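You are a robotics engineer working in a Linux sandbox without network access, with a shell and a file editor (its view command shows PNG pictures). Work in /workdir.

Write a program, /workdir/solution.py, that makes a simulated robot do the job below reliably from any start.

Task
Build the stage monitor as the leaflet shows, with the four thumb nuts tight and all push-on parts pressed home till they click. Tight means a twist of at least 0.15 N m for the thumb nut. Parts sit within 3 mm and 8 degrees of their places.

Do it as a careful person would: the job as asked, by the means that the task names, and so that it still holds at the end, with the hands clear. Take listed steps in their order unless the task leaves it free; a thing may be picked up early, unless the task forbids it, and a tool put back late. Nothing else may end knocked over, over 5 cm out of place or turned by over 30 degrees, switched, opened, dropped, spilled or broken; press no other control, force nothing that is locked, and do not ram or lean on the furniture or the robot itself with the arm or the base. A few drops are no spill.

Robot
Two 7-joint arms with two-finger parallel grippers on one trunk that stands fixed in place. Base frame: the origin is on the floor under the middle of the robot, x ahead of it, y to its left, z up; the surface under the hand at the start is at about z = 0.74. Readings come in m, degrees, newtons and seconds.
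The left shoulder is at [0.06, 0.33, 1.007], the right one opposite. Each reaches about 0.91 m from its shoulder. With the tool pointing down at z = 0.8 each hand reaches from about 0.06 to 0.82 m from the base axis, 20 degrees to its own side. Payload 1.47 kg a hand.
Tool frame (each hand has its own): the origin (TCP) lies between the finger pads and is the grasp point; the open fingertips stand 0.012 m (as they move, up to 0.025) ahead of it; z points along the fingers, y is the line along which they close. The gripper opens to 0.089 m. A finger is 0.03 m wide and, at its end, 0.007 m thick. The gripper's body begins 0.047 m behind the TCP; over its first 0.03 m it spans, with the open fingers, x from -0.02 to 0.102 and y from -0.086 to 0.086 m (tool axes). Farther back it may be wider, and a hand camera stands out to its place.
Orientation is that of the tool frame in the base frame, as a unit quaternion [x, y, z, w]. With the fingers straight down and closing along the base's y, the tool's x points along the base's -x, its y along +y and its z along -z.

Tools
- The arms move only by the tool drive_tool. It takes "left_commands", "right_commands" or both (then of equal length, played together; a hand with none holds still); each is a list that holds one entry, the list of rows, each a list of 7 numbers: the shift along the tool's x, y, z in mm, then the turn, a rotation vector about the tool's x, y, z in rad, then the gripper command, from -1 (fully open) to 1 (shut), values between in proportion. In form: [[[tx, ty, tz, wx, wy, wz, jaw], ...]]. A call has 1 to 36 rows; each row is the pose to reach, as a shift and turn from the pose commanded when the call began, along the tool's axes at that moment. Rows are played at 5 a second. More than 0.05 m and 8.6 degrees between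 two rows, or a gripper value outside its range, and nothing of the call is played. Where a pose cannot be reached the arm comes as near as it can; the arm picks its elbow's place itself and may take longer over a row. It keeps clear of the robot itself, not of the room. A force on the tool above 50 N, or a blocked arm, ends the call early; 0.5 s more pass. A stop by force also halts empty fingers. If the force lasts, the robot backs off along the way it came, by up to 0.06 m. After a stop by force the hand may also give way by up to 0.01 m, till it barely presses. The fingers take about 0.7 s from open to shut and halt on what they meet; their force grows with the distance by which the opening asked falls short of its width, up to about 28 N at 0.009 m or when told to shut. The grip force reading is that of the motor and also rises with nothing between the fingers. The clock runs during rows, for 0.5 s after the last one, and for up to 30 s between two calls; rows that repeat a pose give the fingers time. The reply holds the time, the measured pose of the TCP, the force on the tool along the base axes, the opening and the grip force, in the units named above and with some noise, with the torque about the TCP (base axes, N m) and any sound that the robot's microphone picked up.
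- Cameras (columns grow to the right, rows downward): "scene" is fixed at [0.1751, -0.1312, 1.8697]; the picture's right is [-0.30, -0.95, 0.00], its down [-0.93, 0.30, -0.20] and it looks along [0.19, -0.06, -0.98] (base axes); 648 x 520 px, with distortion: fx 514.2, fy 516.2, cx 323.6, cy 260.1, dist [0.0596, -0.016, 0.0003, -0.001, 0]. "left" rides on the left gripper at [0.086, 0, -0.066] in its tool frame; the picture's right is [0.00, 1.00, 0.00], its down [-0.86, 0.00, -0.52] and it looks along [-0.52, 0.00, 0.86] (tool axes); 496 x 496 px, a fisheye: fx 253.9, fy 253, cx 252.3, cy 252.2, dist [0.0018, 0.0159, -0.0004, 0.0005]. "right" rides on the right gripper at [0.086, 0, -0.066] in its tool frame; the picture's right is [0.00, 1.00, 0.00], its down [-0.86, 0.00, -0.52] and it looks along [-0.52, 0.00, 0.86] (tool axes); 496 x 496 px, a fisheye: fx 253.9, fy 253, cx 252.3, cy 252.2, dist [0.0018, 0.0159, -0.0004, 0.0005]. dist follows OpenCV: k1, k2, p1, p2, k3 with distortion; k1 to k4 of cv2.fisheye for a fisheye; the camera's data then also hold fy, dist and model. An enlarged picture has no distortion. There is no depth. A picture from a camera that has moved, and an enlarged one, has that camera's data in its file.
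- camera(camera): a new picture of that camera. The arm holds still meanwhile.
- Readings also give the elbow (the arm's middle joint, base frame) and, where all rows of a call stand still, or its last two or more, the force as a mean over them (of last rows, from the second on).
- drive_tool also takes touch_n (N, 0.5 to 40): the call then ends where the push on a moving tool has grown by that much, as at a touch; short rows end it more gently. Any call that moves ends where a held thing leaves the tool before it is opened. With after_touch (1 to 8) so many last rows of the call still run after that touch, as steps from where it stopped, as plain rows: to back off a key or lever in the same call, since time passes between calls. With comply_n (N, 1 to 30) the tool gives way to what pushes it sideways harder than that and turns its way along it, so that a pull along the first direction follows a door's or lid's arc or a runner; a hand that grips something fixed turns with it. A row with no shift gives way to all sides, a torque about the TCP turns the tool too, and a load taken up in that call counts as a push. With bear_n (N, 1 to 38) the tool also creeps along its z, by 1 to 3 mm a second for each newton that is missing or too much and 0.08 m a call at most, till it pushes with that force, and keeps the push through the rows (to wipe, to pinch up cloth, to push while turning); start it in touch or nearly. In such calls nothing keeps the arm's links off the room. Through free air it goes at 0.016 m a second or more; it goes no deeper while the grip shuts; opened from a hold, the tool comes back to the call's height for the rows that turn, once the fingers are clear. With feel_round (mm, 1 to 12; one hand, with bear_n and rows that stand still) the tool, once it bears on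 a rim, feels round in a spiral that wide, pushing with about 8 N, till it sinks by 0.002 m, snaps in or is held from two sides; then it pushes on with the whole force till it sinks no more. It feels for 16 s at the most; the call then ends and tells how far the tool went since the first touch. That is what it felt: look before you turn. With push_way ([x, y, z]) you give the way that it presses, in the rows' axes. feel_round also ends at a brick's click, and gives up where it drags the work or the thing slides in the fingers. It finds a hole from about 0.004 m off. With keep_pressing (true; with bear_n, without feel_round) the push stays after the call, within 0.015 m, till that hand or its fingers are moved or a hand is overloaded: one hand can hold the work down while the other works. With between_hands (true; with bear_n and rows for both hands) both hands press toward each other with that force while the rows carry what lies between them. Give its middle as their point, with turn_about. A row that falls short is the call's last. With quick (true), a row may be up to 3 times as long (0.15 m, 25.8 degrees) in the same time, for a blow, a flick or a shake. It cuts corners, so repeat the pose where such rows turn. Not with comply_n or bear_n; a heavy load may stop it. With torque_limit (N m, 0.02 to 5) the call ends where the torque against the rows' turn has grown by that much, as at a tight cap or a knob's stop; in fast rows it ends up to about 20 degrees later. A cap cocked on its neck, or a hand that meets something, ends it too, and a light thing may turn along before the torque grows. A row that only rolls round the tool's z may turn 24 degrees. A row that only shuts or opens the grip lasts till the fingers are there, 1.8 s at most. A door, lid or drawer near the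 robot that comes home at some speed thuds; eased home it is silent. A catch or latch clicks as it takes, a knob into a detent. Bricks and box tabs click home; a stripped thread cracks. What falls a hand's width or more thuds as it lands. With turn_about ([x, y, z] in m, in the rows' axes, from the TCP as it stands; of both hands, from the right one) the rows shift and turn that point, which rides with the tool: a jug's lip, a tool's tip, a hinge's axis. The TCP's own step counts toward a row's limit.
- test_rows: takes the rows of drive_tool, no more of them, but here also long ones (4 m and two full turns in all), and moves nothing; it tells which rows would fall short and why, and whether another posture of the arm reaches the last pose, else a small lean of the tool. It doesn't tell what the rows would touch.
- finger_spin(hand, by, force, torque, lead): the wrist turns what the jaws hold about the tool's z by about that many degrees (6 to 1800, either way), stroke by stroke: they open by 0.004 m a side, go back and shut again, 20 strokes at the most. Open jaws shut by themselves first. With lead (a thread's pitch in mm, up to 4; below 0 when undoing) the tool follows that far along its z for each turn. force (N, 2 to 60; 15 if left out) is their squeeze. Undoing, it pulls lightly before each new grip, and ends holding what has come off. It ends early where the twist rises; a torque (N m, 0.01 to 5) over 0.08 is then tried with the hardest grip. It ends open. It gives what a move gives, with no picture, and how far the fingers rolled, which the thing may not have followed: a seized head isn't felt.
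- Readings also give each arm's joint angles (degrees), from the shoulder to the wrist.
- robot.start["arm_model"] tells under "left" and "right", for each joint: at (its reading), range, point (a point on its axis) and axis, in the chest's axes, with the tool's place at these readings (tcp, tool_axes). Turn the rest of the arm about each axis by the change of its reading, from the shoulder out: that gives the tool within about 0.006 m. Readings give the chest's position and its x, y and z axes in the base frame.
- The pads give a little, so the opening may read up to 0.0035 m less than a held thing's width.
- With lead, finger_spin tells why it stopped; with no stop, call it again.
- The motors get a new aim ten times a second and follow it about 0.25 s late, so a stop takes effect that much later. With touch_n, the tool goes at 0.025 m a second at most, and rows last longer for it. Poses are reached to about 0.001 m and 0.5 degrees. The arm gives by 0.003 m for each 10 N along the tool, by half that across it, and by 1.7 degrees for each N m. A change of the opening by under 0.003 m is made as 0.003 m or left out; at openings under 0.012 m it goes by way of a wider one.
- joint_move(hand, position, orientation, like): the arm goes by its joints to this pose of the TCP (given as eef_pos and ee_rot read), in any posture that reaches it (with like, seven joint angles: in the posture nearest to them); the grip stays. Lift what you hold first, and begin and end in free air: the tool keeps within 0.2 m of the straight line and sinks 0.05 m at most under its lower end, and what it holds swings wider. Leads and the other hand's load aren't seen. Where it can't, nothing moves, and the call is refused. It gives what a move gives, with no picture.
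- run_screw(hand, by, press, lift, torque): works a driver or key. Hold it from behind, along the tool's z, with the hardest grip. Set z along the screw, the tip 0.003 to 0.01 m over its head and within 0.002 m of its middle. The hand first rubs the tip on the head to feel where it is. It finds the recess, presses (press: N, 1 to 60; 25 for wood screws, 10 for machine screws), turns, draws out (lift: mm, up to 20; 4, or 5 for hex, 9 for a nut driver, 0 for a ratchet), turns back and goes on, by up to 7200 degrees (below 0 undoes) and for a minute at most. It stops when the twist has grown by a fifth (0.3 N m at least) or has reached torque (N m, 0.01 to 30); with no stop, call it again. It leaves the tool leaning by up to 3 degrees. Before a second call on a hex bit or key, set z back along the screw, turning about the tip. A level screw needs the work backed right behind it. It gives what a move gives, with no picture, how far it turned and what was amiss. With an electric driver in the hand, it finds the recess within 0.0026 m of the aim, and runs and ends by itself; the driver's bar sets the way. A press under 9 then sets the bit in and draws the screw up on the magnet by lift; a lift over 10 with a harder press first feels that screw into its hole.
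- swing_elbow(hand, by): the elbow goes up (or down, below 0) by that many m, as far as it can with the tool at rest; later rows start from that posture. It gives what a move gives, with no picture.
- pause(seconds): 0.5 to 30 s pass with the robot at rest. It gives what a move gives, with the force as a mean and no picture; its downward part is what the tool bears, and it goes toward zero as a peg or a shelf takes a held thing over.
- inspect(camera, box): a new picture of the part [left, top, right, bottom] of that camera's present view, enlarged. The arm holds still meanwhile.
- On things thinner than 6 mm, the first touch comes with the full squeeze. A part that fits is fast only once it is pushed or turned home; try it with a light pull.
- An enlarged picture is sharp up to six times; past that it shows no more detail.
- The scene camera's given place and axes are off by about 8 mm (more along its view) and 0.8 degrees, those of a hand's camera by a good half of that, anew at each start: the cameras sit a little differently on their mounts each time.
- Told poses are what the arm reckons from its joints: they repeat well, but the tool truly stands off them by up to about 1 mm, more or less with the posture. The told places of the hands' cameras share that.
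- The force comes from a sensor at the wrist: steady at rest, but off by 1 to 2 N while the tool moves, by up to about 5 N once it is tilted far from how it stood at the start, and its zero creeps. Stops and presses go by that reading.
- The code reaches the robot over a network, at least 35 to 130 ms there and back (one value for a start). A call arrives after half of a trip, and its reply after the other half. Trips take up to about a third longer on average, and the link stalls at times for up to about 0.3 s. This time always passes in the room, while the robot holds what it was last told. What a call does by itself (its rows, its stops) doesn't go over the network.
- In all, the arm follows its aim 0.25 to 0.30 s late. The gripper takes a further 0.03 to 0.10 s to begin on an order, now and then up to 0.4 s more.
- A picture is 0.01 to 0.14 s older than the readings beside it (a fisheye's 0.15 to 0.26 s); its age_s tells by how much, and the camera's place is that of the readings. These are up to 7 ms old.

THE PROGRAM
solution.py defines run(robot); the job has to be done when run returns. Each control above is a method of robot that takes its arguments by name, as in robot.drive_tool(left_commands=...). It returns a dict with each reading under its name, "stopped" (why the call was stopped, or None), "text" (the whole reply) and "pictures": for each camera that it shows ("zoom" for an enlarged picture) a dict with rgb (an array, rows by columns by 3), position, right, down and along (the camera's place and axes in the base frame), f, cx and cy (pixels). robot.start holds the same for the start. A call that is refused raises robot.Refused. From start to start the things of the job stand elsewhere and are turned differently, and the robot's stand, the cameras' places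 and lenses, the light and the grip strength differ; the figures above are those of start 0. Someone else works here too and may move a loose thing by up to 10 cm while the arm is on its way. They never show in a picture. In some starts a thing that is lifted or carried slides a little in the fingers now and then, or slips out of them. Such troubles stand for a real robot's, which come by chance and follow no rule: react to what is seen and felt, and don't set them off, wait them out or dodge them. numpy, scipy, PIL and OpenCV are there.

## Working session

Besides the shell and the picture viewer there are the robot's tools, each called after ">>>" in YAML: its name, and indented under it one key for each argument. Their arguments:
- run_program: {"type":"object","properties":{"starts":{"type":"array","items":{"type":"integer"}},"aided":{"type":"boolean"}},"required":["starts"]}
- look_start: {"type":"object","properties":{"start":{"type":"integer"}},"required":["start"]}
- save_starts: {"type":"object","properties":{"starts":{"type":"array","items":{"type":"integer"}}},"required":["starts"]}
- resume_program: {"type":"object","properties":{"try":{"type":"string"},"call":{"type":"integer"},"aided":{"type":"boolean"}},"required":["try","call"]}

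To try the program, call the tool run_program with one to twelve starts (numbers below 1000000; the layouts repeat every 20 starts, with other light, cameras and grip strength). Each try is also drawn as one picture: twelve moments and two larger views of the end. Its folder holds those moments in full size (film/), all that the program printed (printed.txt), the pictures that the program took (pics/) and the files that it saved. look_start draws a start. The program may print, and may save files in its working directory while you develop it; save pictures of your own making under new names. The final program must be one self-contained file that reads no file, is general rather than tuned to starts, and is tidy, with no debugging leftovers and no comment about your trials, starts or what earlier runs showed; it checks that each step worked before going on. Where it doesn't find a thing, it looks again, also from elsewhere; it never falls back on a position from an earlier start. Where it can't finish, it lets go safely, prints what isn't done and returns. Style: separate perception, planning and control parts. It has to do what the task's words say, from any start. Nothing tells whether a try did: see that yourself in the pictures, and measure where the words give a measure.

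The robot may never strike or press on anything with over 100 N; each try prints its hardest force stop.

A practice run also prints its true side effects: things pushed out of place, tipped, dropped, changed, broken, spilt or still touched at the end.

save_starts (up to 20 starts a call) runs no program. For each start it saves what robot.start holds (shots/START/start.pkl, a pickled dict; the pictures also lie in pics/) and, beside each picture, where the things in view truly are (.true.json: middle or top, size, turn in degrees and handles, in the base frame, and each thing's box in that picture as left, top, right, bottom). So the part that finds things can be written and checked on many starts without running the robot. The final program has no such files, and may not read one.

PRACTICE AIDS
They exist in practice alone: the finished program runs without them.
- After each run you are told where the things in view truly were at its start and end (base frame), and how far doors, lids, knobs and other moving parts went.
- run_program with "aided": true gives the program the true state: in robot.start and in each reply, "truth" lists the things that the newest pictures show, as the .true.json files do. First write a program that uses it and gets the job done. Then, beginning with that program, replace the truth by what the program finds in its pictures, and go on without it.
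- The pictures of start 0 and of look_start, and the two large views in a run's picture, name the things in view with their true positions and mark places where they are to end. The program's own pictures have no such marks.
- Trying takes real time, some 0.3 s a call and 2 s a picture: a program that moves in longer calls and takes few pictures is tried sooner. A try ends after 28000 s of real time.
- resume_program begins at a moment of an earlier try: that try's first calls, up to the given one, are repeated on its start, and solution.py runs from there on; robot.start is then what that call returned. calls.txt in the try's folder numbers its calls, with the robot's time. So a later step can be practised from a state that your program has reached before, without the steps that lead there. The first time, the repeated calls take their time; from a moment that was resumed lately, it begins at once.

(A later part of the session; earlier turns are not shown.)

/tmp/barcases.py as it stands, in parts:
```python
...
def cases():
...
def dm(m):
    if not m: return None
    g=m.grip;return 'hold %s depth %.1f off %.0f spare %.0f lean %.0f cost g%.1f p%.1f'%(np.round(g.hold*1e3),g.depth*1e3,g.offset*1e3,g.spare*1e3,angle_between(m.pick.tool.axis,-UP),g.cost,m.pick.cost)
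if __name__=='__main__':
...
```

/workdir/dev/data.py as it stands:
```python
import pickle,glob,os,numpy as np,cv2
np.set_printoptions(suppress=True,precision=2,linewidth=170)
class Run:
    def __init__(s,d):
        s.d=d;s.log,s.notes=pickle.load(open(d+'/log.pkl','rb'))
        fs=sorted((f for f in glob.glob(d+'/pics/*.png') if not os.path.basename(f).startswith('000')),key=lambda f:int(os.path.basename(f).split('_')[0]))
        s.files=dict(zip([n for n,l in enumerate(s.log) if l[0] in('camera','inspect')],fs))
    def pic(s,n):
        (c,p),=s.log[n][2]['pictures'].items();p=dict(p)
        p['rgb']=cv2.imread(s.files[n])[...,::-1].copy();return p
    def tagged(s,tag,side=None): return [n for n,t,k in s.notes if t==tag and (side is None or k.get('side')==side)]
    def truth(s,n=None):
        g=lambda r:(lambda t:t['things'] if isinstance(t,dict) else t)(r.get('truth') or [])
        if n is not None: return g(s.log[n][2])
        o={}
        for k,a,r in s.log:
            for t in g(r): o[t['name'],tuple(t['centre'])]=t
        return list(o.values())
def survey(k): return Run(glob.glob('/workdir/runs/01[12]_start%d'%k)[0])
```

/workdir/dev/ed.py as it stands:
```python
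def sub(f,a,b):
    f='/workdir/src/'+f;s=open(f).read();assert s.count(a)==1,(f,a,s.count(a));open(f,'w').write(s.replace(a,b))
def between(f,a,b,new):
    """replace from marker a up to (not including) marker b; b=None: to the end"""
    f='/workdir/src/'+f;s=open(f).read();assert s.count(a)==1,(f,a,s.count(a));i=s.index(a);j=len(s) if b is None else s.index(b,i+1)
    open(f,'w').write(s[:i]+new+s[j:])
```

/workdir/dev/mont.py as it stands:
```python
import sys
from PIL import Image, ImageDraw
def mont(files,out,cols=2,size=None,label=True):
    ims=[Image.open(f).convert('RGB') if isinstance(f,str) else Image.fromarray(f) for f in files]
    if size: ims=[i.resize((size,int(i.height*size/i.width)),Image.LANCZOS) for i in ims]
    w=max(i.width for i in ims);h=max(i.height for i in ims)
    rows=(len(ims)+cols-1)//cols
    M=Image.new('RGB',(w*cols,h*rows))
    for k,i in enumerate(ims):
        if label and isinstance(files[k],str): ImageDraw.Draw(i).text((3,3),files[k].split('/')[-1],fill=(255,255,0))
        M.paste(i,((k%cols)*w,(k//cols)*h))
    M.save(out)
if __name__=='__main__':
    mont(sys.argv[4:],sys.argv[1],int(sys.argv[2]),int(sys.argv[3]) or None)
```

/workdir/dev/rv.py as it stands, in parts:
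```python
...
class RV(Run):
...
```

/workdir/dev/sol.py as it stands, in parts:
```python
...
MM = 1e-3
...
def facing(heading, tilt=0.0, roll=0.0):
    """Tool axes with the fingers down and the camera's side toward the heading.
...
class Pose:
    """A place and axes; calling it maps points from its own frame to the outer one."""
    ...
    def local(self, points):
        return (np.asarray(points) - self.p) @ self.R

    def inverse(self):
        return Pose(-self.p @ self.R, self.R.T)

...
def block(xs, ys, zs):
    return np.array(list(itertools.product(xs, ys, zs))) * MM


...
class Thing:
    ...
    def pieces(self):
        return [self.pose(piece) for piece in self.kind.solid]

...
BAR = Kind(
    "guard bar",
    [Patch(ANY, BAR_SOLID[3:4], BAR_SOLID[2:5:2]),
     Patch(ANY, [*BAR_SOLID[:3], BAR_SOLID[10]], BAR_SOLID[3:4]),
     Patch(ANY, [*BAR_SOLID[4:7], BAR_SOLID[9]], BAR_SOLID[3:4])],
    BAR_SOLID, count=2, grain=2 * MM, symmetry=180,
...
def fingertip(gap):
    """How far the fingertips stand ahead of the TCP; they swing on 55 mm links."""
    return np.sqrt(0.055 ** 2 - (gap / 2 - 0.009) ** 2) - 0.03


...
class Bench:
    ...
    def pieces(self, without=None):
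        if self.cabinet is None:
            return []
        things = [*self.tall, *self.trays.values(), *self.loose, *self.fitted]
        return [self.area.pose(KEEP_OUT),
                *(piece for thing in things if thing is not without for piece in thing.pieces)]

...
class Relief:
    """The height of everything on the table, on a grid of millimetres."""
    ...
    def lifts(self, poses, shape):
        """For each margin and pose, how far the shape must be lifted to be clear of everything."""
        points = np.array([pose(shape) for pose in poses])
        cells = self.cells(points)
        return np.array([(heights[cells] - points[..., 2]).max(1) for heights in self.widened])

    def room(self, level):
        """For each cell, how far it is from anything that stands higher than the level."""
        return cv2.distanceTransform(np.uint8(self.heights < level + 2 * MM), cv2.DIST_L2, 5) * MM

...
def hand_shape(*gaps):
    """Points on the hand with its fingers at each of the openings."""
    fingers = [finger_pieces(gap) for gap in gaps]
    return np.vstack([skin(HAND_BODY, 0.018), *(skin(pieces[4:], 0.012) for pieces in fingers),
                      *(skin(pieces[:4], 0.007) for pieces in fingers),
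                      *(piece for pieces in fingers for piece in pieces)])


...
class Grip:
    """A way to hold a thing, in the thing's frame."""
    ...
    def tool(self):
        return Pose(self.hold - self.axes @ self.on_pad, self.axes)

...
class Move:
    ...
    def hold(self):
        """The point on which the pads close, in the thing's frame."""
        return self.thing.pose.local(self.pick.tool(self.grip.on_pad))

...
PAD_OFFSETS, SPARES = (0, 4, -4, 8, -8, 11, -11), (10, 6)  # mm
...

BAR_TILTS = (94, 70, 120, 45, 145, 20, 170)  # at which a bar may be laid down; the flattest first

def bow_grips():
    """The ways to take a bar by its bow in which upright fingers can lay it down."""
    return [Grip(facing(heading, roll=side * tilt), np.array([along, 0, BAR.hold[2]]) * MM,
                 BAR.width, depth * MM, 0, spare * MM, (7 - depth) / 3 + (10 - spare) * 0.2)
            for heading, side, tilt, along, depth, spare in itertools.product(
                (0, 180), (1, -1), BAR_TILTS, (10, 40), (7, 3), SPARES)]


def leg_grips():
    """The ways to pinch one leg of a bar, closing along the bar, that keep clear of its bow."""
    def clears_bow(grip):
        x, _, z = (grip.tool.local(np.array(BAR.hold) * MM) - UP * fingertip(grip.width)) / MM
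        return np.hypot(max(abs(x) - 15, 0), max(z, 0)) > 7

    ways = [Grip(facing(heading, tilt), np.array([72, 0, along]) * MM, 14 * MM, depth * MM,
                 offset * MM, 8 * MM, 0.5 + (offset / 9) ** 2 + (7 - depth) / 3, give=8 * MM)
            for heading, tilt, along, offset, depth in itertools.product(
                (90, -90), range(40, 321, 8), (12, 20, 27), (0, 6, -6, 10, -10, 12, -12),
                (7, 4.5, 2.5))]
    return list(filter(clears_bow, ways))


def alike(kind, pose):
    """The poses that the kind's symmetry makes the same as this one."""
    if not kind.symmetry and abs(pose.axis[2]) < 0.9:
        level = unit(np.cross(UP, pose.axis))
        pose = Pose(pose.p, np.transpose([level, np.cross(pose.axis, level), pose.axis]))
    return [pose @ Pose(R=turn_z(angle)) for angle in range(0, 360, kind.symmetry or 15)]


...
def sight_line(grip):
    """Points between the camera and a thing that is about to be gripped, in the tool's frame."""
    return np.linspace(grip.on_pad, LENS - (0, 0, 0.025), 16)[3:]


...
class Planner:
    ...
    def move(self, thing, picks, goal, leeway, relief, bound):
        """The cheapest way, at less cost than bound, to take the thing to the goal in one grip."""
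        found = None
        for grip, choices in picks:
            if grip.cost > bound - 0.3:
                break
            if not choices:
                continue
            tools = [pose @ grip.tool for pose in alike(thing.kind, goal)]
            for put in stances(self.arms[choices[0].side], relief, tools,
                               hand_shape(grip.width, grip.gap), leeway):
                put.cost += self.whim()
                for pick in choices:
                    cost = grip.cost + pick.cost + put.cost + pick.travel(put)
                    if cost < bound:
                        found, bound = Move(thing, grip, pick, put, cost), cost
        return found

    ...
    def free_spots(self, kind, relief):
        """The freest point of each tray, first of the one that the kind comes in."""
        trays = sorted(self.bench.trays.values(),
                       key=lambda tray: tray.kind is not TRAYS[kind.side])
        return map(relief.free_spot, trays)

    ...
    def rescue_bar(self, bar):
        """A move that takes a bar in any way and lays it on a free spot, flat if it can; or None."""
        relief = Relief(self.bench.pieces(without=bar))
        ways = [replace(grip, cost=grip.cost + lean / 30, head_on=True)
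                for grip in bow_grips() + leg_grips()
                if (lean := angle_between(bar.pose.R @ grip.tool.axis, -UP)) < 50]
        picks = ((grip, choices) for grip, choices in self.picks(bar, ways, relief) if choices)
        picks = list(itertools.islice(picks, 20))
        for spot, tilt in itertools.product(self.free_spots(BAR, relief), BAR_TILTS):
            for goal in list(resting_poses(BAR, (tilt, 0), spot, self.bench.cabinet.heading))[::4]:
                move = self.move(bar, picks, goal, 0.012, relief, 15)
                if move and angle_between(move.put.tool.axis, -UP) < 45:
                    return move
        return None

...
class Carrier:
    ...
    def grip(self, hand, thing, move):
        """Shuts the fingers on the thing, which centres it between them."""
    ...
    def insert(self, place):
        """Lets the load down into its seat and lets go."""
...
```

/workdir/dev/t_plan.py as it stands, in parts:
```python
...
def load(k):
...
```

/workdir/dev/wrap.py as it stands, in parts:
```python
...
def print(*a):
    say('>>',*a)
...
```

```bash
cd /workdir; grep -n "def facing" -A8 src/a_geometry.py; cat > /tmp/e5.py <<'E'
from ed import *
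between('d2_plan.py','def leg_grips():','def alike(','''@cache
def leg_grips():
    """The ways to pinch one leg of a bar, closing about along the bar, that clear its bow."""
    def clears_bow(grip):
        x, _, z = grip.tool.local(block((50, 62), (0,), (41,))).T / MM
        return np.hypot(np.maximum(abs(x) - 15, 0),
                        np.maximum(z - fingertip(grip.width) / MM, 0)).min() > 7

    ways = [Grip(facing(heading + skew, tilt), np.array([72, 0, along]) * MM, 14 * MM, depth * MM,
                 offset * MM, 8 * MM,
                 0.5 + abs(skew) / 20 + (offset / 9) ** 2 + (7 - depth) ** 2 / 8, give=8 * MM)
            for heading, skew, tilt, along, offset, depth in itertools.product(
                (90, -90), (0, 15, -15, 30, -30), range(40, 321, 8), (12, 20, 27),
                (0, 6, -6, 10, -10, 12, -12), (7, 4.5, 2.5))]
    return list(filter(clears_bow, ways))


''')
sub('d2_plan.py','''                               hand_shape(grip.width, grip.gap), leeway):
                put.cost''','''                               hand_shape(grip.width, grip.gap), leeway,
                               slant=0.6 if grip.head_on else 0.12):
                put.cost''')
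sub('d2_plan.py','''"""A move that takes a bar in any way and lays it on a free spot, flat if it can; or None."""''','''"""A move that takes a bar in any way and lays it on a free spot, best flat; or None."""''')
E
cd dev; ./py /tmp/e5.py; cat ../src/*.py > sol.py; sed -i 's/lean %.0f cost/lean %.0f slant %.0f cost/; s/angle_between(m.pick.tool.axis,-UP),g.cost/angle_between(m.pick.tool.axis,-UP),np.degrees(np.arcsin(m.pick.tool.R[2,1])),g.cost/' /tmp/barcases.py; ./py /tmp/barcases.py | grep -v None$
```

```text
60:def facing(heading, tilt=0.0, roll=0.0):
61-    """Tool axes with the fingers down and the camera's side toward the heading.
62-
63-    A positive tilt raises the camera's side; roll leans the tool along its closing line.
64-    """
65-    down = turn_z(heading) @ np.diag([1.0, -1.0, -1.0])
66-    return down @ Rotation.from_euler("yx", [tilt, roll], degrees=True).as_matrix()
67-
68-
211 bow [ 1. 40. 14.] t78 h-6
   rescue hold [72.  0. 20.] depth 2.5 off 6 spare 8 lean 15 slant 15 cost g4.7 p1.8 3s
218 bow [-1. 40. 15.] t75 h3
   rescue hold [72.  0. 27.] depth 4.5 off -10 spare 8 lean 14 slant -14 cost g3.7 p3.5 2s
208 bow [ 5. 89. 15.] t76 h-0
   rescue hold [72.  0. 12.] depth 4.5 off -10 spare 8 lean 4 slant -0 cost g2.6 p3.0 1s
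217 bow [ 2. 83. 14.] t76 h-6
   rescue hold [40.  0. 41.] depth 3.0 off 0 spare 6 lean 6 slant -6 cost g2.3 p5.5 2s
215 bow [  0. 161. -95.] t121 h-4
   rescue hold [72.  0. 12.] depth 7.0 off 10 spare 8 lean 7 slant -0 cost g2.0 p1.2 1s
218 bow [ 25. 156. -59.] t34 h-0
   rescue hold [72.  0. 27.] depth 4.5 off -12 spare 8 lean 14 slant 0 cost g3.5 p0.6 3s
203 bow [ 45. 191. -82.] t95 h177
   rescue hold [40.  0. 41.] depth 7.0 off 0 spare 10 lean 25 slant 25 cost g0.8 p0.9 1s
207 bow [ 37. 165. -96.] t180 h173
   rescue hold [72.  0. 20.] depth 7.0 off 0 spare 8 lean 20 slant -0 cost g1.2 p1.0 2s
```

```bash
cd /workdir; cat > /tmp/e6.py <<'E'
from ed import *
between('d2_plan.py','BAR_TILTS = (94','@cache\ndef leg_grips','''def bow_grips(bar):
    """The ways to take a bar by its bow, however it lies, also where there is hardly room."""
    return [Grip(bar.pose.R.T @ facing(bar.pose.heading + heading, roll=roll),
                 np.array([along, 0, BAR.hold[2]]) * MM, BAR.width, depth * MM, 0, spare * MM,
                 (along / 60) ** 2 + (7 - depth) ** 2 / 8 + (10 - spare) * 0.2)
            for heading, roll, along, depth, spare in itertools.product(
                (0, 180), (0, 10, -10, 22, -22, 35, -35), range(-48, 49, 3), (7, 4.5, 3),
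                (*SPARES, 3))]


''')
sub('d2_plan.py','bow_grips() + leg_grips()','bow_grips(bar) + leg_grips()')
sub('d2_plan.py','''        for spot, tilt in itertools.product(self.free_spots(BAR, relief), BAR_TILTS):
''','''        flattest_first = (94, 70, 120, 45, 145, 20, 170)
        for spot, tilt in itertools.product(self.free_spots(BAR, relief), flattest_first):
''')
E
cd dev; ./py /tmp/e6.py; cat ../src/*.py > sol.py;  ./py /tmp/barcases.py | grep -v None$
```

```text
211 bow [ 1. 40. 14.] t78 h-6
   rescue hold [72.  0. 27.] depth 4.5 off -10 spare 8 lean 15 slant -15 cost g3.8 p2.9 4s
218 bow [-1. 40. 15.] t75 h3
   rescue hold [72.  0. 27.] depth 4.5 off -10 spare 8 lean 14 slant -14 cost g3.7 p3.5 3s
208 bow [ 5. 89. 15.] t76 h-0
   rescue hold [72.  0. 12.] depth 4.5 off -10 spare 8 lean 4 slant -0 cost g2.6 p3.0 2s
217 bow [ 2. 83. 14.] t76 h-6
   rescue hold [72.  0. 27.] depth 4.5 off -12 spare 8 lean 24 slant -15 cost g4.6 p3.3 4s
215 bow [  0. 161. -95.] t121 h-4
   rescue hold [72.  0. 12.] depth 7.0 off 10 spare 8 lean 7 slant -0 cost g2.0 p1.2 2s
218 bow [ 25. 156. -59.] t34 h-0
   rescue hold [72.  0. 27.] depth 4.5 off -12 spare 8 lean 14 slant 0 cost g3.5 p0.6 4s
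203 bow [ 45. 191. -82.] t95 h177
   rescue hold [ 6.  0. 41.] depth 7.0 off 0 spare 10 lean 22 slant 22 cost g0.7 p0.7 1s
207 bow [ 37. 165. -96.] t180 h173
   rescue hold [72.  0. 20.] depth 7.0 off 0 spare 8 lean 20 slant -0 cost g1.2 p1.0 2s
```

```bash
cd /workdir/dev; cat > /tmp/g2.py <<'E'
import sys;sys.path.insert(0,'/tmp')
from barcases import *
for s,p,b,th in cases()[:4]:
    relief=Relief(b.pieces(without=th))
    print(s,'bow',np.round((b.cabinet.inverse()@th.pose)(block((-60,60),(0,),(41,)))*1e3,1).tolist())
    res=[]
    for g in bow_grips(th):
        shape=np.vstack([hand_shape(g.width,g.gap),sight_line(g)])
        l=relief.lifts([th.pose@g.tool],shape)[0,0]+.0008
        res.append((l-g.depth,l,g))
    res.sort(key=lambda x:(x[1]>.0012,x[0]))
    for e,l,g in res[:5]: print('   lift %.1f depth %.1f along %.0f spare %.0f slant %.0f cost %.1f'%(l*1e3,g.depth*1e3,g.hold[0]*1e3,g.spare*1e3,np.degrees(np.arcsin((th.pose@g.tool).R[2,1])),g.cost))
E
./py /tmp/g2.py; grep -a 'sight guard\|PICK\|feel\|>>' ../runs/026_start211/log.txt | tail -22 | cut -c1-170; cat > /tmp/g3.py <<'E'
from rv import *
r=RV('026_start211')
for n in range(470,500):
    x=r.log[n]
    if isinstance(x[2],dict) and 'left_finger_gap' in x[2]: print(n,x[0],np.round(x[2]['left_eef_pos'],4),x[2]['left_finger_gap'],x[2]['left_finger_force'],x[2]['left_contact_force'],x[2].get('stopped'))
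E
./py /tmp/g3.py
```

```text
211 bow [[-58.9, 45.7, 14.5], [60.5, 34.0, 13.3]]
   lift 0.8 depth 3.0 along -48 spare 3 slant 10 cost 4.0
   lift 0.8 depth 3.0 along -48 spare 3 slant -10 cost 4.0
   lift 0.8 depth 3.0 along -45 spare 3 slant 10 cost 4.0
   lift 0.8 depth 3.0 along -45 spare 3 slant -10 cost 4.0
   lift 0.8 depth 3.0 along -42 spare 3 slant 10 cost 3.9
218 bow [[-60.7, 36.8, 14.4], [59.1, 43.6, 14.7]]
   lift 0.5 depth 3.0 along 48 spare 3 slant 10 cost 4.0
   lift 0.5 depth 3.0 along 48 spare 3 slant -10 cost 4.0
   lift 0.5 depth 3.0 along 45 spare 3 slant 10 cost 4.0
   lift 0.5 depth 3.0 along 45 spare 3 slant -10 cost 4.0
   lift 0.5 depth 3.0 along 42 spare 3 slant 10 cost 3.9
208 bow [[-55.1, 89.5, 15.0], [64.9, 89.1, 14.3]]
   lift 0.4 depth 3.0 along -24 spare 3 slant 10 cost 3.6
   lift 0.4 depth 3.0 along -24 spare 3 slant -10 cost 3.6
   lift 1.9 depth 4.5 along -24 spare 3 slant 10 cost 2.3
   lift 1.9 depth 4.5 along -24 spare 3 slant -10 cost 2.3
   lift 4.6 depth 7.0 along 15 spare 3 slant 10 cost 1.5
217 bow [[-57.5, 89.7, 14.7], [61.7, 76.6, 13.7]]
   lift 1.2 depth 3.0 along 27 spare 3 slant -10 cost 3.6
   lift 1.2 depth 3.0 along 27 spare 3 slant 10 cost 3.6
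   lift 5.1 depth 7.0 along 27 spare 3 slant -10 cost 1.6
   lift 5.1 depth 7.0 along 27 spare 3 slant 10 cost 1.6
   lift 5.1 depth 7.0 along 30 spare 3 slant -10 cost 1.7
# sight guard bar [528] s0.62 [0.5 -0.0 -0.0] [-2.0 1.2 0.0] at [442.9 -98.3 850.6] t74
# sight guard bar [528, 533] s0.51 [0.3 -0.0 -0.2] [-0.6 0.4 0.2] at [443.2 -98.3 850.3] t73
#    feel 5 short 0.4 side [0.2 0.3] 
# >> guard bar: the left hand's move ended early: stopped in row 3 (left hand): the held thing left the tool; the commanded pose is now the measured one
# >> guard bar: no hand can get a grip on it
# >> guard bar: out of time
# >> guard bar: no hand can get a grip on it
# >> guard bar: it is nowhere to be seen
# >> guard bar: it is nowhere to be seen
# >> guard bar: it is nowhere to be seen
# >> Not done: the port tube at (-62, -82) mm on the cabinet is not fitted.
# >> Not done: the port tube at (62, -82) mm on the cabinet is not fitted.
# >> Not done: the tweeter at (0, -60) mm on the cabinet is not fitted.
# >> Not done: the horn at (0, -60) mm on the cabinet is not fitted.
# >> Not done: the guard bar at (0, 39) mm on the cabinet is not fitted.
# >> Not done: the guard bar at (0, 85) mm on the cabinet is not fitted.
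# >> Not done: the fuse at (-66, -14) mm on the cabinet is not fitted.
# >> Not done: the level knob at (0, -124) mm on the cabinet is not fitted.
# >> Not done: the bumper at (-79, -134) mm on the cabinet is not fitted.
# >> Not done: the bumper at (79, -134) mm on the cabinet is not fitted.
# >> Not done: the bumper at (79, 134) mm on the cabinet is not fitted.
# >> Not done: the bumper at (-79, 134) mm on the cabinet is not fitted.
471 drive_tool [ 0.43 -0.09  1.  ] 0.0229 0.1 [-0.5, -0.3, 0.1] None
472 joint_move [ 0.51 -0.1   0.95] 0.0229 0.0 [-0.6, -0.3, 0.0] None
473 pause [ 0.51 -0.1   0.95] 0.0229 0.2 [-0.4, -0.4, 0.0] None
476 drive_tool [ 0.51 -0.1   0.93] 0.0229 0.1 [-0.7, -0.3, -0.1] None
477 drive_tool [ 0.51 -0.1   0.9 ] 0.0229 0.1 [-0.4, -0.3, 0.1] None
478 pause [ 0.51 -0.1   0.9 ] 0.0229 0.1 [-0.5, -0.2, 0.0] None
481 drive_tool [ 0.51 -0.1   0.88] 0.0229 0.2 [-0.4, -0.3, 0.0] None
482 drive_tool [ 0.51 -0.1   0.88] 0.0079 28.0 [-0.8, -0.5, 2.4] None
483 drive_tool [ 0.52 -0.07  0.92] 0.0 22.9 [-0.6, -0.8, -0.3] stopped in row 3 (left hand): the held thing left the tool; the commanded pose is now the measured one
484 drive_tool [ 0.52 -0.07  0.92] 0.022 0.0 [-0.4, -0.1, -0.1] None
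485 drive_tool [ 0.52 -0.07  0.96] 0.022 0.1 [-0.5, -0.4, -0.1] None
486 joint_move [ 0.46 -0.07  1.09] 0.022 0.1 [-0.3, -0.6, -0.4] None
487 pause [ 0.46 -0.07  1.09] 0.022 0.0 [-0.4, -0.4, -0.1] None
```

```bash
cd /workdir; cat > /tmp/e7.py <<'E'
from ed import *
sub('d2_plan.py',"0.5 + abs(skew) / 20","2.5 + abs(skew) / 20")
E
cd dev; ./py /tmp/e7.py; cat ../src/*.py > sol.py;  ./py /tmp/barcases.py | grep -v None$; cat > /tmp/t1.py <<'E'
from rv import *
import glob
for p in sorted(glob.glob('/workdir/runs/02[246]_*'))[:40]:
    try: r=Run(p)
    except Exception as e: continue
    d={}
    for x in r.log:
        if isinstance(x[2],dict):
            for t in x[2].get('truth') or []:
                if 'tray' in t['name']: d.setdefault(t['name'],set()).add((*t['centre'][:2],t.get('yaw')))
    print(p[-12:],{k:sorted(v) for k,v in d.items() if len(v)>1} or list(d))
E
./py /tmp/t1.py | cut -c1-250
```

```text
211 bow [ 1. 40. 14.] t78 h-6
   rescue hold [-39.   0.  41.] depth 3.0 off 0 spare 6 lean 10 slant 10 cost g3.6 p4.0 4s
218 bow [-1. 40. 15.] t75 h3
   rescue hold [30.  0. 41.] depth 3.0 off 0 spare 3 lean 10 slant -10 cost g4.0 p4.2 3s
208 bow [ 5. 89. 15.] t76 h-0
   rescue hold [-24.   0.  41.] depth 3.0 off 0 spare 3 lean 10 slant 10 cost g3.9 p3.3 3s
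217 bow [ 2. 83. 14.] t76 h-6
   rescue hold [27.  0. 41.] depth 3.0 off 0 spare 3 lean 10 slant -10 cost g3.9 p6.0 3s
215 bow [  0. 161. -95.] t121 h-4
   rescue hold [72.  0. 12.] depth 7.0 off 10 spare 8 lean 7 slant -0 cost g4.0 p1.2 3s
218 bow [ 25. 156. -59.] t34 h-0
   rescue hold [72.  0. 27.] depth 4.5 off -12 spare 8 lean 14 slant 0 cost g5.5 p0.6 5s
203 bow [ 45. 191. -82.] t95 h177
   rescue hold [ 6.  0. 41.] depth 7.0 off 0 spare 10 lean 22 slant 22 cost g0.7 p0.7 1s
207 bow [ 37. 165. -96.] t180 h173
   rescue hold [72.  0. 20.] depth 7.0 off 0 spare 8 lean 20 slant -0 cost g3.2 p1.0 4s
022_start110 []
022_start111 []
022_start112 []
022_start113 []
022_start114 []
022_start115 []
022_start116 []
022_start117 []
022_start118 []
022_start119 []
022_start120 []
022_start121 []
024_start110 []
024_start111 []
024_start112 ['teal parts tray']
024_start113 []
024_start114 []
024_start115 []
024_start116 []
024_start117 []
024_start118 []
024_start121 []
024_start124 []
024_start127 []
026_start201 []
026_start203 []
026_start205 []
026_start207 []
026_start208 []
026_start210 []
026_start211 []
026_start213 []
026_start215 []
026_start217 []
026_start218 []
026_start219 []
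```

```bash
cd /workdir; ls shots | head -3; python3 - <<'E'
import json,glob,collections
c=collections.Counter()
for f in glob.glob('shots/*/pics/*.true.json')+glob.glob('shots/*/*.true.json'):
    d=json.load(open(f))
    for t in (d if isinstance(d,list) else d.get('things',d.get('truth',[]))): c[t['name']]+=1
print(c)
E
cat > /tmp/t1.py <<'E'
from rv import *
r=Run('/workdir/runs/024_start112')
last=None
for n,x in enumerate(r.log):
    if isinstance(x[2],dict):
        for t in x[2].get('truth') or []:
            if 'tray' in t['name']:
                k=str({a:b for a,b in t.items() if a!='box'})
                if k!=last: print(n,k);last=k
E
cd dev; ./py /tmp/t1.py | head; grep -al "tray" ../runs/*/calls.txt | head -3
```

```text
0
1
10
Counter({'thumb nut': 240, 'rubber bumper': 240, 'port tube': 120, 'guard bar': 120, 'woofer gasket': 60, 'yellow-cone woofer': 60, 'dome tweeter': 60, 'tweeter horn': 60})
430 {'name': 'teal parts tray', 'centre': [0.425, -0.516, 0.752], 'size': [0.25, 0.32, 0.025], 'yaw': -90.0, 'tilt': 0, 'foot_top_z': [0.74, 0.765]}
```

```bash
cd /workdir/dev; cat > /tmp/t1.py <<'E'
from rv import *
r=RV('024_start112')
last=None
for n,t,k in r.notes:
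    if t=='state':
        for name,p,R,su in k['things']:
            if 'teal' in name:
                s=str((np.round(p*1e3,1),round(Pose(p,R).heading,1)))
                if s!=last: print(n,s);last=s
print([n for n,x in enumerate(r.log) if isinstance(x[2],dict) and any('tray' in t['name'] for t in x[2].get('truth') or [])][:40])
for n in range(422,434):
    x=r.log[n]
    if isinstance(x[2],dict) and 'right_finger_gap' in x[2]: print(n,x[0],np.round(x[2]['right_eef_pos']*1e3),x[2]['right_finger_gap'],x[2]['right_contact_force'],x[2].get('stopped'),len(x[2].get('truth') or []))
print([t['name'] for t in r.log[430][2]['truth']])
E
./py /tmp/t1.py; grep -a '^# ' ../runs/024_start112/log.txt | grep -a 'DROP\|>>\|STEP\|PICK' | cut -c1-150 | head -60
```

```text
101 (array([ 424.9, -515.9,  740. ]), np.float64(0.6))
[430, 431]
# PICK l [347 154 757] t0 c1.1(g0.0 p0.3 u0.6) gap21 h-4/-90 t0/0 lift1.9
# STEP OK gasket 39
# PICK l [508 172 783] t0 c0.1(g0.0 p0.0 u0.0) gap32 h97/90 t0/0 lift0.0
# STEP OK woofer 35
# PICK r [403 -629 757] t94 c7.9(g1.0 p3.4 u3.2) gap27 h149/-45 t4/90 lift9.9
# DROPPED fuse [396 -553 802] t85 s1.00 row 6 gap 0.0
# >> fuse: dropped on purpose
# PICK r [400 -578 755] t91 c1.6(g0.5 p0.5 u0.3) gap27 h164/-51 t13/10 lift0.0
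# PICK r [321 -592 755] t86 c2.4(g0.8 p0.2 u1.0) gap27 h-50/105 t21/65 lift4.8
# STEP OK fuse 201
# PICK r [371 -571 751] t180 c6.0(g3.7 p0.5 u1.6) gap31 h75/103 t18/72 lift11.4
# PICK r [368 -578 757] t84 c1.8(g0.6 p0.0 u0.9) gap31 h-78/-45 t19/65 lift1.8
# STEP OK thumb nut 298
# PICK r [474 -545 751] t0 c0.4(g0.0 p0.0 u0.3) gap31 h45/150 t0/0 lift0.0
# STEP OK thumb nut 223
# PICK r [329 -671 746] t0 c0.5(g0.0 p0.0 u0.3) gap31 h-90/-90 t0/0 lift0.0
# DROPPED thumb nut [349 -488 831] t0 s1.00 row 7 gap 0.0
# >> thumb nut: dropped on purpose
# PICK r [346 -525 752] t0 c0.6(g0.0 p0.1 u0.3) gap31 h-150/-30 t0/0 lift0.0
# STEP OK thumb nut 263
# PICK r [281 -506 751] t0 c2.7(g1.6 p0.6 u0.3) gap31 h0/0 t12/12 lift0.0
# STEP OK thumb nut 230
# PICK r [309 -430 753] t180 c4.2(g2.1 p0.1 u1.6) gap32 h-60/64 t18/72 lift11.2
# PICK r [386 -485 753] t0 c0.7(g0.0 p0.0 u0.6) gap32 h-90/-75 t0/0 lift0.0
# STEP OK bumper 124
# PICK r [310 -542 753] t0 c0.6(g0.0 p0.2 u0.3) gap32 h-120/-119 t0/0 lift0.0
# STEP OK bumper 63
# PICK r [372 -579 758] t92 c1.1(g0.6 p0.0 u0.3) gap32 h-116/-59 t2/90 lift0.0
# DROPPED bumper [393 -461 828] t78 s1.00 row 7 gap 0.0
# >> bumper: dropped on purpose
# PICK r [321 -469 753] t0 c1.4(g0.0 p0.9 u0.4) gap32 h-45/-14 t0/0 lift0.0
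# STEP OK bumper 100
# PICK r [388 -483 756] t89 c2.3(g0.3 p1.0 u0.7) gap32 h-102/-75 t1/90 lift0.0
# DROPPED bumper [367 -348 887] t74 s1.00 row 10 gap 0.0
# >> bumper: dropped on purpose
# >> bumper: no hand can get a grip on it
# >> bumper: no hand can get a grip on it
# >> bumper: no hand can get a grip on it
# >> bumper: no hand can get a grip on it
# >> bumper: no hand can get a grip on it
# >> bumper: no hand can get a grip on it
# STEP FAILED bumper 236
# PICK r [415 -522 753] t180 c5.7(g3.5 p0.0 u2.0) gap33 h105/96 t25/65 lift11.2
# PICK r [361 -531 757] t90 c1.7(g0.1 p0.0 u1.1) gap33 h-90/90 t0/90 lift0.0
# STEP OK level knob 140
# >> Not done: the bumper at (-79, 134) mm on the cabinet is not fitted.Traceback (most recent call last):
  File "/tmp/t1.py", line 13, in <module>
    if isinstance(x[2],dict) and 'right_finger_gap' in x[2]: print(n,x[0],np.round(x[2]['right_eef_pos']*1e3),x[2]['right_finger_gap'],x[2]['right_contact_force'],x[2].get('stopped'),len(x[2].get('truth') or []))
                                                                                   ~~~~~~~~~~~~~~~~~~~~~^~~~
TypeError: can't multiply sequence by non-int of type 'float'
```

```bash
cd /workdir; cat src/e_hand.py; sed -n '/^BUMPER_SOLID/,$p' src/b_things.py; ls dev; cat dev/drop*.py | head -60
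```

```text
# ======================================================================================
# Control
# ======================================================================================

class Hand:
    """Moves one arm and its gripper, and keeps their latest readings."""

    def __init__(self, robot, side):
        self.robot, self.side = robot, side
        self.arm, self.camera = Arm(robot.start, side), Camera(robot, side)
        self.jaw, self.clicks, self.parked = -1.0, 0, False
        self.read(robot.start)
        self.aim = self.pose  # the pose that was last commanded

    def read(self, reply):
        self.pose = Pose(reply[f"{self.side}_eef_pos"],
                         Rotation.from_quat(reply[f"{self.side}_ee_rot"]).as_matrix())
        self.joints = np.array(reply[f"{self.side}_joint angles"])
        self.gap = reply[f"{self.side}_finger_gap"]
        self.clicks += sum(text.count("snap") for text in reply["text"].splitlines()
                           if text.startswith("heard"))

    def order(self, control, aim, **arguments):
        """Calls a control that leads to aim (None if unknown); tells why it stopped, if it did."""
        try:
            reply = getattr(self.robot, control)(**arguments)
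        except self.robot.Refused as refusal:
            if control == "joint_move":
                self.arm.refusals.append(aim.p)
            raise Refusal(f"the {self.side} arm refused a move: {refusal}") from refusal
        self.read(reply)
        stopped = reply["stopped"] or ("out of reach" if "out of reach" in reply["text"] else "")
        self.aim = self.pose if stopped or aim is None else aim
        return stopped

    def drive(self, poses, **options):
        """Goes through the poses; tells why it stopped early, if so."""
        empty = self.jaw < 1 or self.gap < 3 * MM
        while poses:
            batch = poses[:36]
            steps = [self.aim.inverse() @ pose for pose in batch]
            rows = [[*(step.p / MM).tolist(), *Rotation.from_matrix(step.R).as_rotvec().tolist(),
                     self.jaw] for step in steps]
            stopped = self.order("drive_tool", None if "bear_n" in options else batch[-1],
                                 **{f"{self.side}_commands": [rows]}, **options)
            if empty and "left the tool" in stopped:
                # What open fingers have pressed on counts as held till they leave it.
                nearest = np.argmin([np.linalg.norm(pose.p - self.pose.p) for pose in batch])
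                poses, empty = poses[nearest:], False
            elif stopped:
                return stopped
            else:
                poses = poses[36:]
        return ""

    def expect(self, stopped, *reasons):
        """Tells whether a move stopped early for one of the reasons; any other is a mishap."""
        if stopped and not any(reason in stopped for reason in reasons):
            raise Mishap(f"the {self.side} hand's move ended early: {stopped}")
        return bool(stopped)

    def follow(self, poses):
        """Goes through the poses in free air and comes to rest."""
        goal = poses[-1]
        for tolerance in (1.5 * MM, 6 * MM):
            self.expect(self.drive([*poses, goal]))
            if np.linalg.norm(self.pose.p - goal.p) < tolerance:
                return
            # A push leaves the commanded pose off the one that was read; in free air they agree.
            self.aim, poses = self.pose, line(self.pose, goal, 0.03)
        raise Mishap(f"the {self.side} hand fell short of its aim")

    def glide(self, goal, step=0.03):
        self.follow(line(self.aim, goal, step))

    def swing(self, goal, joints):
        """Goes by the joints. If that meets something, the hand is drawn in for a tighter arc."""
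        stopped = self.order("joint_move", goal, hand=self.side, like=joints.tolist(),
                             position=goal.p.tolist(),
                             orientation=Rotation.from_matrix(goal.R).as_quat().tolist())
        if stopped:
            self.feel(self.pose.shifted(0.1 * self.arm.inward(self.pose.p)), 15, 5 * MM)
        self.expect(stopped)

    def feel(self, goal, force, step=3 * MM):
        """Moves toward the goal till it is there or pushes with the force; tells if it touched."""
        stopped = self.drive([*line(self.aim, goal, step), goal], touch_n=force)
        return self.expect(stopped, "changed by as much", "passed its limit")

    def feel_round(self, force, radius):
        """Bears down and circles till the load drops into its hole."""
        self.drive([self.aim] * 3, bear_n=force, feel_round=radius / MM,
                   push_way=(-UP @ self.aim.R).tolist())

    def push_down(self, force):
        """Pushes slowly up to the force or, with None, up to the arm's own limit of 50 N."""
        poses = [self.aim.shifted(-UP * depth) for depth in np.linspace(0, 0.045, 36)]
        stopped = self.drive(poses, **({"touch_n": force} if force else {}))
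        self.expect(stopped, "changed by as much", "passed its limit", "blocked")

    def set_gap(self, gap):
        self.jaw = float(np.clip(1 - 2 * gap / FULL_GAP, -1, 1))
        self.drive([self.aim] * 2)

    def holds(self, grip):
        return self.jaw == 1 and -grip.give < self.gap - grip.width < 2.5 * MM

    def screw(self, torque, pitch):
        """Turns what the fingers hold clockwise for a while; tells if the torque was reached."""
        stopped = self.order("finger_spin", None, hand=self.side, by=1800, force=15, torque=torque,
                             lead=pitch)
        self.jaw = float(np.clip(1 - 2 * self.gap / FULL_GAP, -1, 1))
        return self.expect(stopped, "torque asked")

    def look(self):
        self.order("pause", self.aim, seconds=0.5)
        return self.camera.glance(self.pose, self.gap)

    @property
    def shape(self):
        return hand_shape(round(self.gap, 3))

    @property
    def is_low(self):
        return self.pose(self.shape)[:, 2].min() < SWING_HEIGHT - 0.01


class Crew:
    """Both hands; moves them about the bench, one at a time."""

    def __init__(self, robot, bench):
        self.bench = bench
        self.hands = {side: Hand(robot, side) for side in TRAYS}
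        self.planner = Planner({side: hand.arm for side, hand in self.hands.items()}, bench)
        self.working = self.hands["right"]

    @property
    def clicks(self):
        return sum(hand.clicks for hand in self.hands.values())

    def call(self, side):
        """The hand of that side, with the other one out of its way."""
        for hand in self.hands.values():
            if hand.side != side and not hand.parked:
                for pose, joints in self.planner.parking(hand.side):
                    self.swing(hand, pose, joints)
                hand.parked = True
        self.working = self.wake(side)
        return self.working

    def wake(self, side):
        """The hand of that side, turned in again if it was parked."""
        hand = self.hands[side]
        was_parked, hand.parked = hand.parked, False
        for pose, joints in self.planner.parking(side)[:-1] if was_parked else ():
            hand.swing(pose, joints)
        return hand

    def carry(self, hand, goal, joints, load=()):
        """Goes to the goal over whatever is in the way; load is points of what is held."""
        shape = np.vstack([hand.shape, np.reshape(load, (-1, 3))])
        hand.follow(self.planner.route(hand.side, hand.aim, hand.joints, goal, joints, shape))

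    def lower(self, hand, goal, joints, load=()):
        """Like carry, but feels its way down at the end; tells whether it touched something."""
        self.carry(hand, goal.shifted(UP * 0.03), joints, load)
        return hand.feel(goal, 8, 5 * MM)

    def rise(self, hand):
        if hand.is_low:
            self.carry(hand, *self.planner.gate(hand.side, hand.aim, round(hand.gap, 3)))

    def back_off(self, hand):
        """Draws a hand gently out of what it has met: up, backward or toward its shoulder."""
        for way in (UP, -hand.pose.axis, unit(hand.arm.shoulder - hand.pose.p)):
            with suppress(Mishap):
                if not hand.is_low or not hand.feel(hand.pose.shifted(way * 0.04), 15, 5 * MM):
                    return

    def swing(self, hand, goal, joints):
        self.rise(hand)
        hand.swing(goal, joints)

    def approach(self, stance, gap):
        """Brings the empty hand well above the stance, with that opening."""
        hand = self.call(stance.side)
        self.rise(hand)
        hand.set_gap(gap)
        hand.swing(*self.planner.gate(stance.side, stance.tool, gap))
        return hand

    def look_at(self, target, heading, height, side=None):
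        """A camera after a look down on the target, or None if no arm can get there."""
        for side in [side] if side else self.planner.sides(target):
            if vantage := self.planner.vantage(side, target, heading, height):
                hand = self.call(side)
                with suppress(Refusal):
                    self.swing(hand, *vantage)
                    hand.look()
                    return hand.camera
        return None

    def look_round(self, target):
        """Yields a camera after each of several close looks at the target from different sides."""
        return filter(None, (self.look_at(target, heading, max(target[2] + 0.15, 0.955))
                             for heading in (180, 60, -60, 120, -120, 0)))


BUMPER_SOLID = [drum((11.1, 0), (11, 8.5), (10.7, 13.3), (4, 16))]
BUMPER = Kind(
    "bumper", [Patch(DARK, BUMPER_SOLID)], BUMPER_SOLID, count=4, mouth=(3.2, 5.8),
    least_support=0.62, hold=(0, 0, 8), width=22 * MM, seats=[(x, y, 0) for x, y in CORNER_PINS],
    entry=8.5 * MM, leeway=2.5 * MM, press_gap=0)

LEAFLET_ORDER = [TUBE, GASKET, WOOFER, NUT, TWEETER, HORN, BAR, FUSE, KNOB, BUMPER]
SEARCH_ORDER = [WOOFER, GASKET, BAR, HORN, TUBE, TWEETER, FUSE, NUT, KNOB, BUMPER]

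FULL_GAP = 0.0889
LENS = np.array([0.086, 0, -0.066])  # in the tool's frame, as are the pieces below
HAND_BODY = [
    np.vstack([block((-22, 27), (-54, 54), (-45,)), block((-40, 40), (-50, 50), (-150,))]),
    drum((42, -150), (42, -185)), drum((42, -185), (60, -215), (60, -290)),
    block((-61, -30), (-22, 22), (-79, -122)),
    np.vstack([block((68, 108), (-19, 19), (-80,)), block((92,), (-19, 19), (-62, -102)),
               block((35,), (-8, 8), (-112, -130))])]


def fingertip(gap):
    """How far the fingertips stand ahead of the TCP; they swing on 55 mm links."""
    return np.sqrt(0.055 ** 2 - (gap / 2 - 0.009) ** 2) - 0.03


def finger_pieces(gap):
    """Convex pieces that cover both fingers."""
    y, z = gap / 2 / MM, fingertip(gap) / MM
    pad = block((-15, 15), (y, y + 7), (z, z - 42))
    backing = block((-9, 9), (y, y + 14), (z - 8, z - 42))
    inner_link = np.vstack([block((-16, 16), (y + 2, y + 16), (z - 40,)),
                            block((-16, 16), (10, 28), (-60,))])
    outer_link = np.vstack([block((-8, 8), (y + 6, y + 18), (z - 42,)),
                            block((-8, 8), (40, 54 + 0.75 * y), (z - 66, z - 82))])
    return [piece * (1, side, 1) for piece in (pad, backing, inner_link, outer_link)
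            for side in (1, -1)]


ba.py
base.py
benches.pkl
build.sh
cal.pkl
data.py
draw.py
drop.py
drop_bar.py
drops.py
ed.py
exp_collect.py
exp_shape.py
fake.py
mont.py
probe.py
py
rv.py
showlog.sh
sol.py
spoil.py
src_016
src_025
src_026
t_bar.py
t_board.py
t_cab.py
t_cal.py
t_dims.py
t_dims2.py
t_hm.py
t_match.py
t_mos.py
t_plan.py
t_relay.py
t_seat.py
t_show.py
t_survey.py
t_tmp.py
t_tray.py
t_ver.py
vis.py
wrap.py

# ---------------------------------------------------------------- dev: forced drops
_D=dict(armed=False,step=None,rng=None)
_lower=Carrier.lower
def _lower2(c,pose,joints):
    if _D['rng'] is None: _D['rng']=np.random.default_rng(int(abs(Logged.me.start['left_eef_pos'][0]*1e4+Logged.me.start['right_eef_pos'][1]*1e7)))
    key=len(c.bench.built),c.load.kind.name
    if key!=_D['step']:
        _D['step']=key
        if _D['rng'].random()<DROP_P.get(c.load.kind.name,.6): _D['armed']=c.load
    return _lower(c,pose,joints)
Carrier.lower=_lower2
_follow=Hand.follow
def _follow2(h,poses):
    load,_D['armed']=_D['armed'],False
    if not load: return _follow(h,poses)
    cut=min(int(_D['rng'].integers(3,13)),len(poses)-1);poses=poses[:cut+1]
    steps=[h.aim.inverse()@p for p in poses];jaw=float(np.clip(1-2*(load.move.grip.width+.006)/FULL_GAP,-1,1))
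    rows=[[*(s.p/MM).tolist(),*Rotation.from_matrix(s.R).as_rotvec().tolist(),1. if i<cut-1 else jaw] for i,s in enumerate(steps)]
    h.order('drive_tool',poses[-1],**{h.side+'_commands':[rows]})
    h.drive([h.aim]*2)
    say('DROPPED',_td(load.thing),'row',cut,'gap %.1f'%(h.gap*1e3))
    raise Mishap('dropped on purpose')
Hand.follow=_follow2
def _build(s):
    if not s.persist("looking round",s.scout.get_bearings): return
    for step in list(s.to_do):
        if _tm.time()-Logged.me.w0>WALL: return say('OUT OF TIME')
        t=Logged.me.t
        if s.persist(step[0].name,s.fit,*step): s.to_do.remove(step);say('STEP OK',step[0].name,'%.0f'%(Logged.me.t-t))
        else:
            say('STEP FAILED',step[0].name,'%.0f'%(Logged.me.t-t));s.persist('letting go',s.stand_clear)
            if step not in s.bench.built:
                if step[0] in (GASKET,WOOFER): return
                step[0].count-=1
Builder.build=_build
_find=Scout.find
def _find2(s,*a):
    if _tm.time()-Logged.me.w0>WALL+300: raise Mishap('out of time')
    return _find(s,*a)
Scout.find=_find2

# ---------------------------------------------------------------- dev: forced drops of bars
_B=dict(armed=False,n=Counter(),rng=None)
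_insert=Carrier.insert
def _insert2(c,place):
    if _B['rng'] is None: _B['rng']=np.random.default_rng(int(abs(Logged.me.start['left_eef_pos'][0]*1e4+Logged.me.start['right_eef_pos'][1]*1e7)))
    if c.load.kind is BAR and _B['n'][place]<NDROP and _tm.time()-Logged.me.w0<WALL-600:
        _B['n'][place]+=1;_B['armed']=c
    return _insert(c,place)
Carrier.insert=_insert2
_follow=Hand.follow
def _follow2(h,poses):
    c,_B['armed']=_B['armed'],False
    if not c: return _follow(h,poses)
    load,rng=c.load,_B['rng'];ys=np.array([c.bench.cabinet.local((p@load.held)(BAR.middle))[1] for p in poses])
    y=rng.uniform(.155,.2) if rng.random()<.55 else rng.uniform(.05,.155)
    cut=min(int(np.argmin(abs(ys-y)))+1,len(poses)-1);cut=max(cut,3);poses=poses[:cut+1]
    steps=[h.aim.inverse()@p for p in poses];jaw=float(np.clip(1-2*(load.move.grip.width+.006)/FULL_GAP,-1,1))
    rows=[[*(s.p/MM).tolist(),*Rotation.from_matrix(s.R).as_rotvec().tolist(),1. if i<cut-1 else jaw] for i,s in enumerate(steps)]
```

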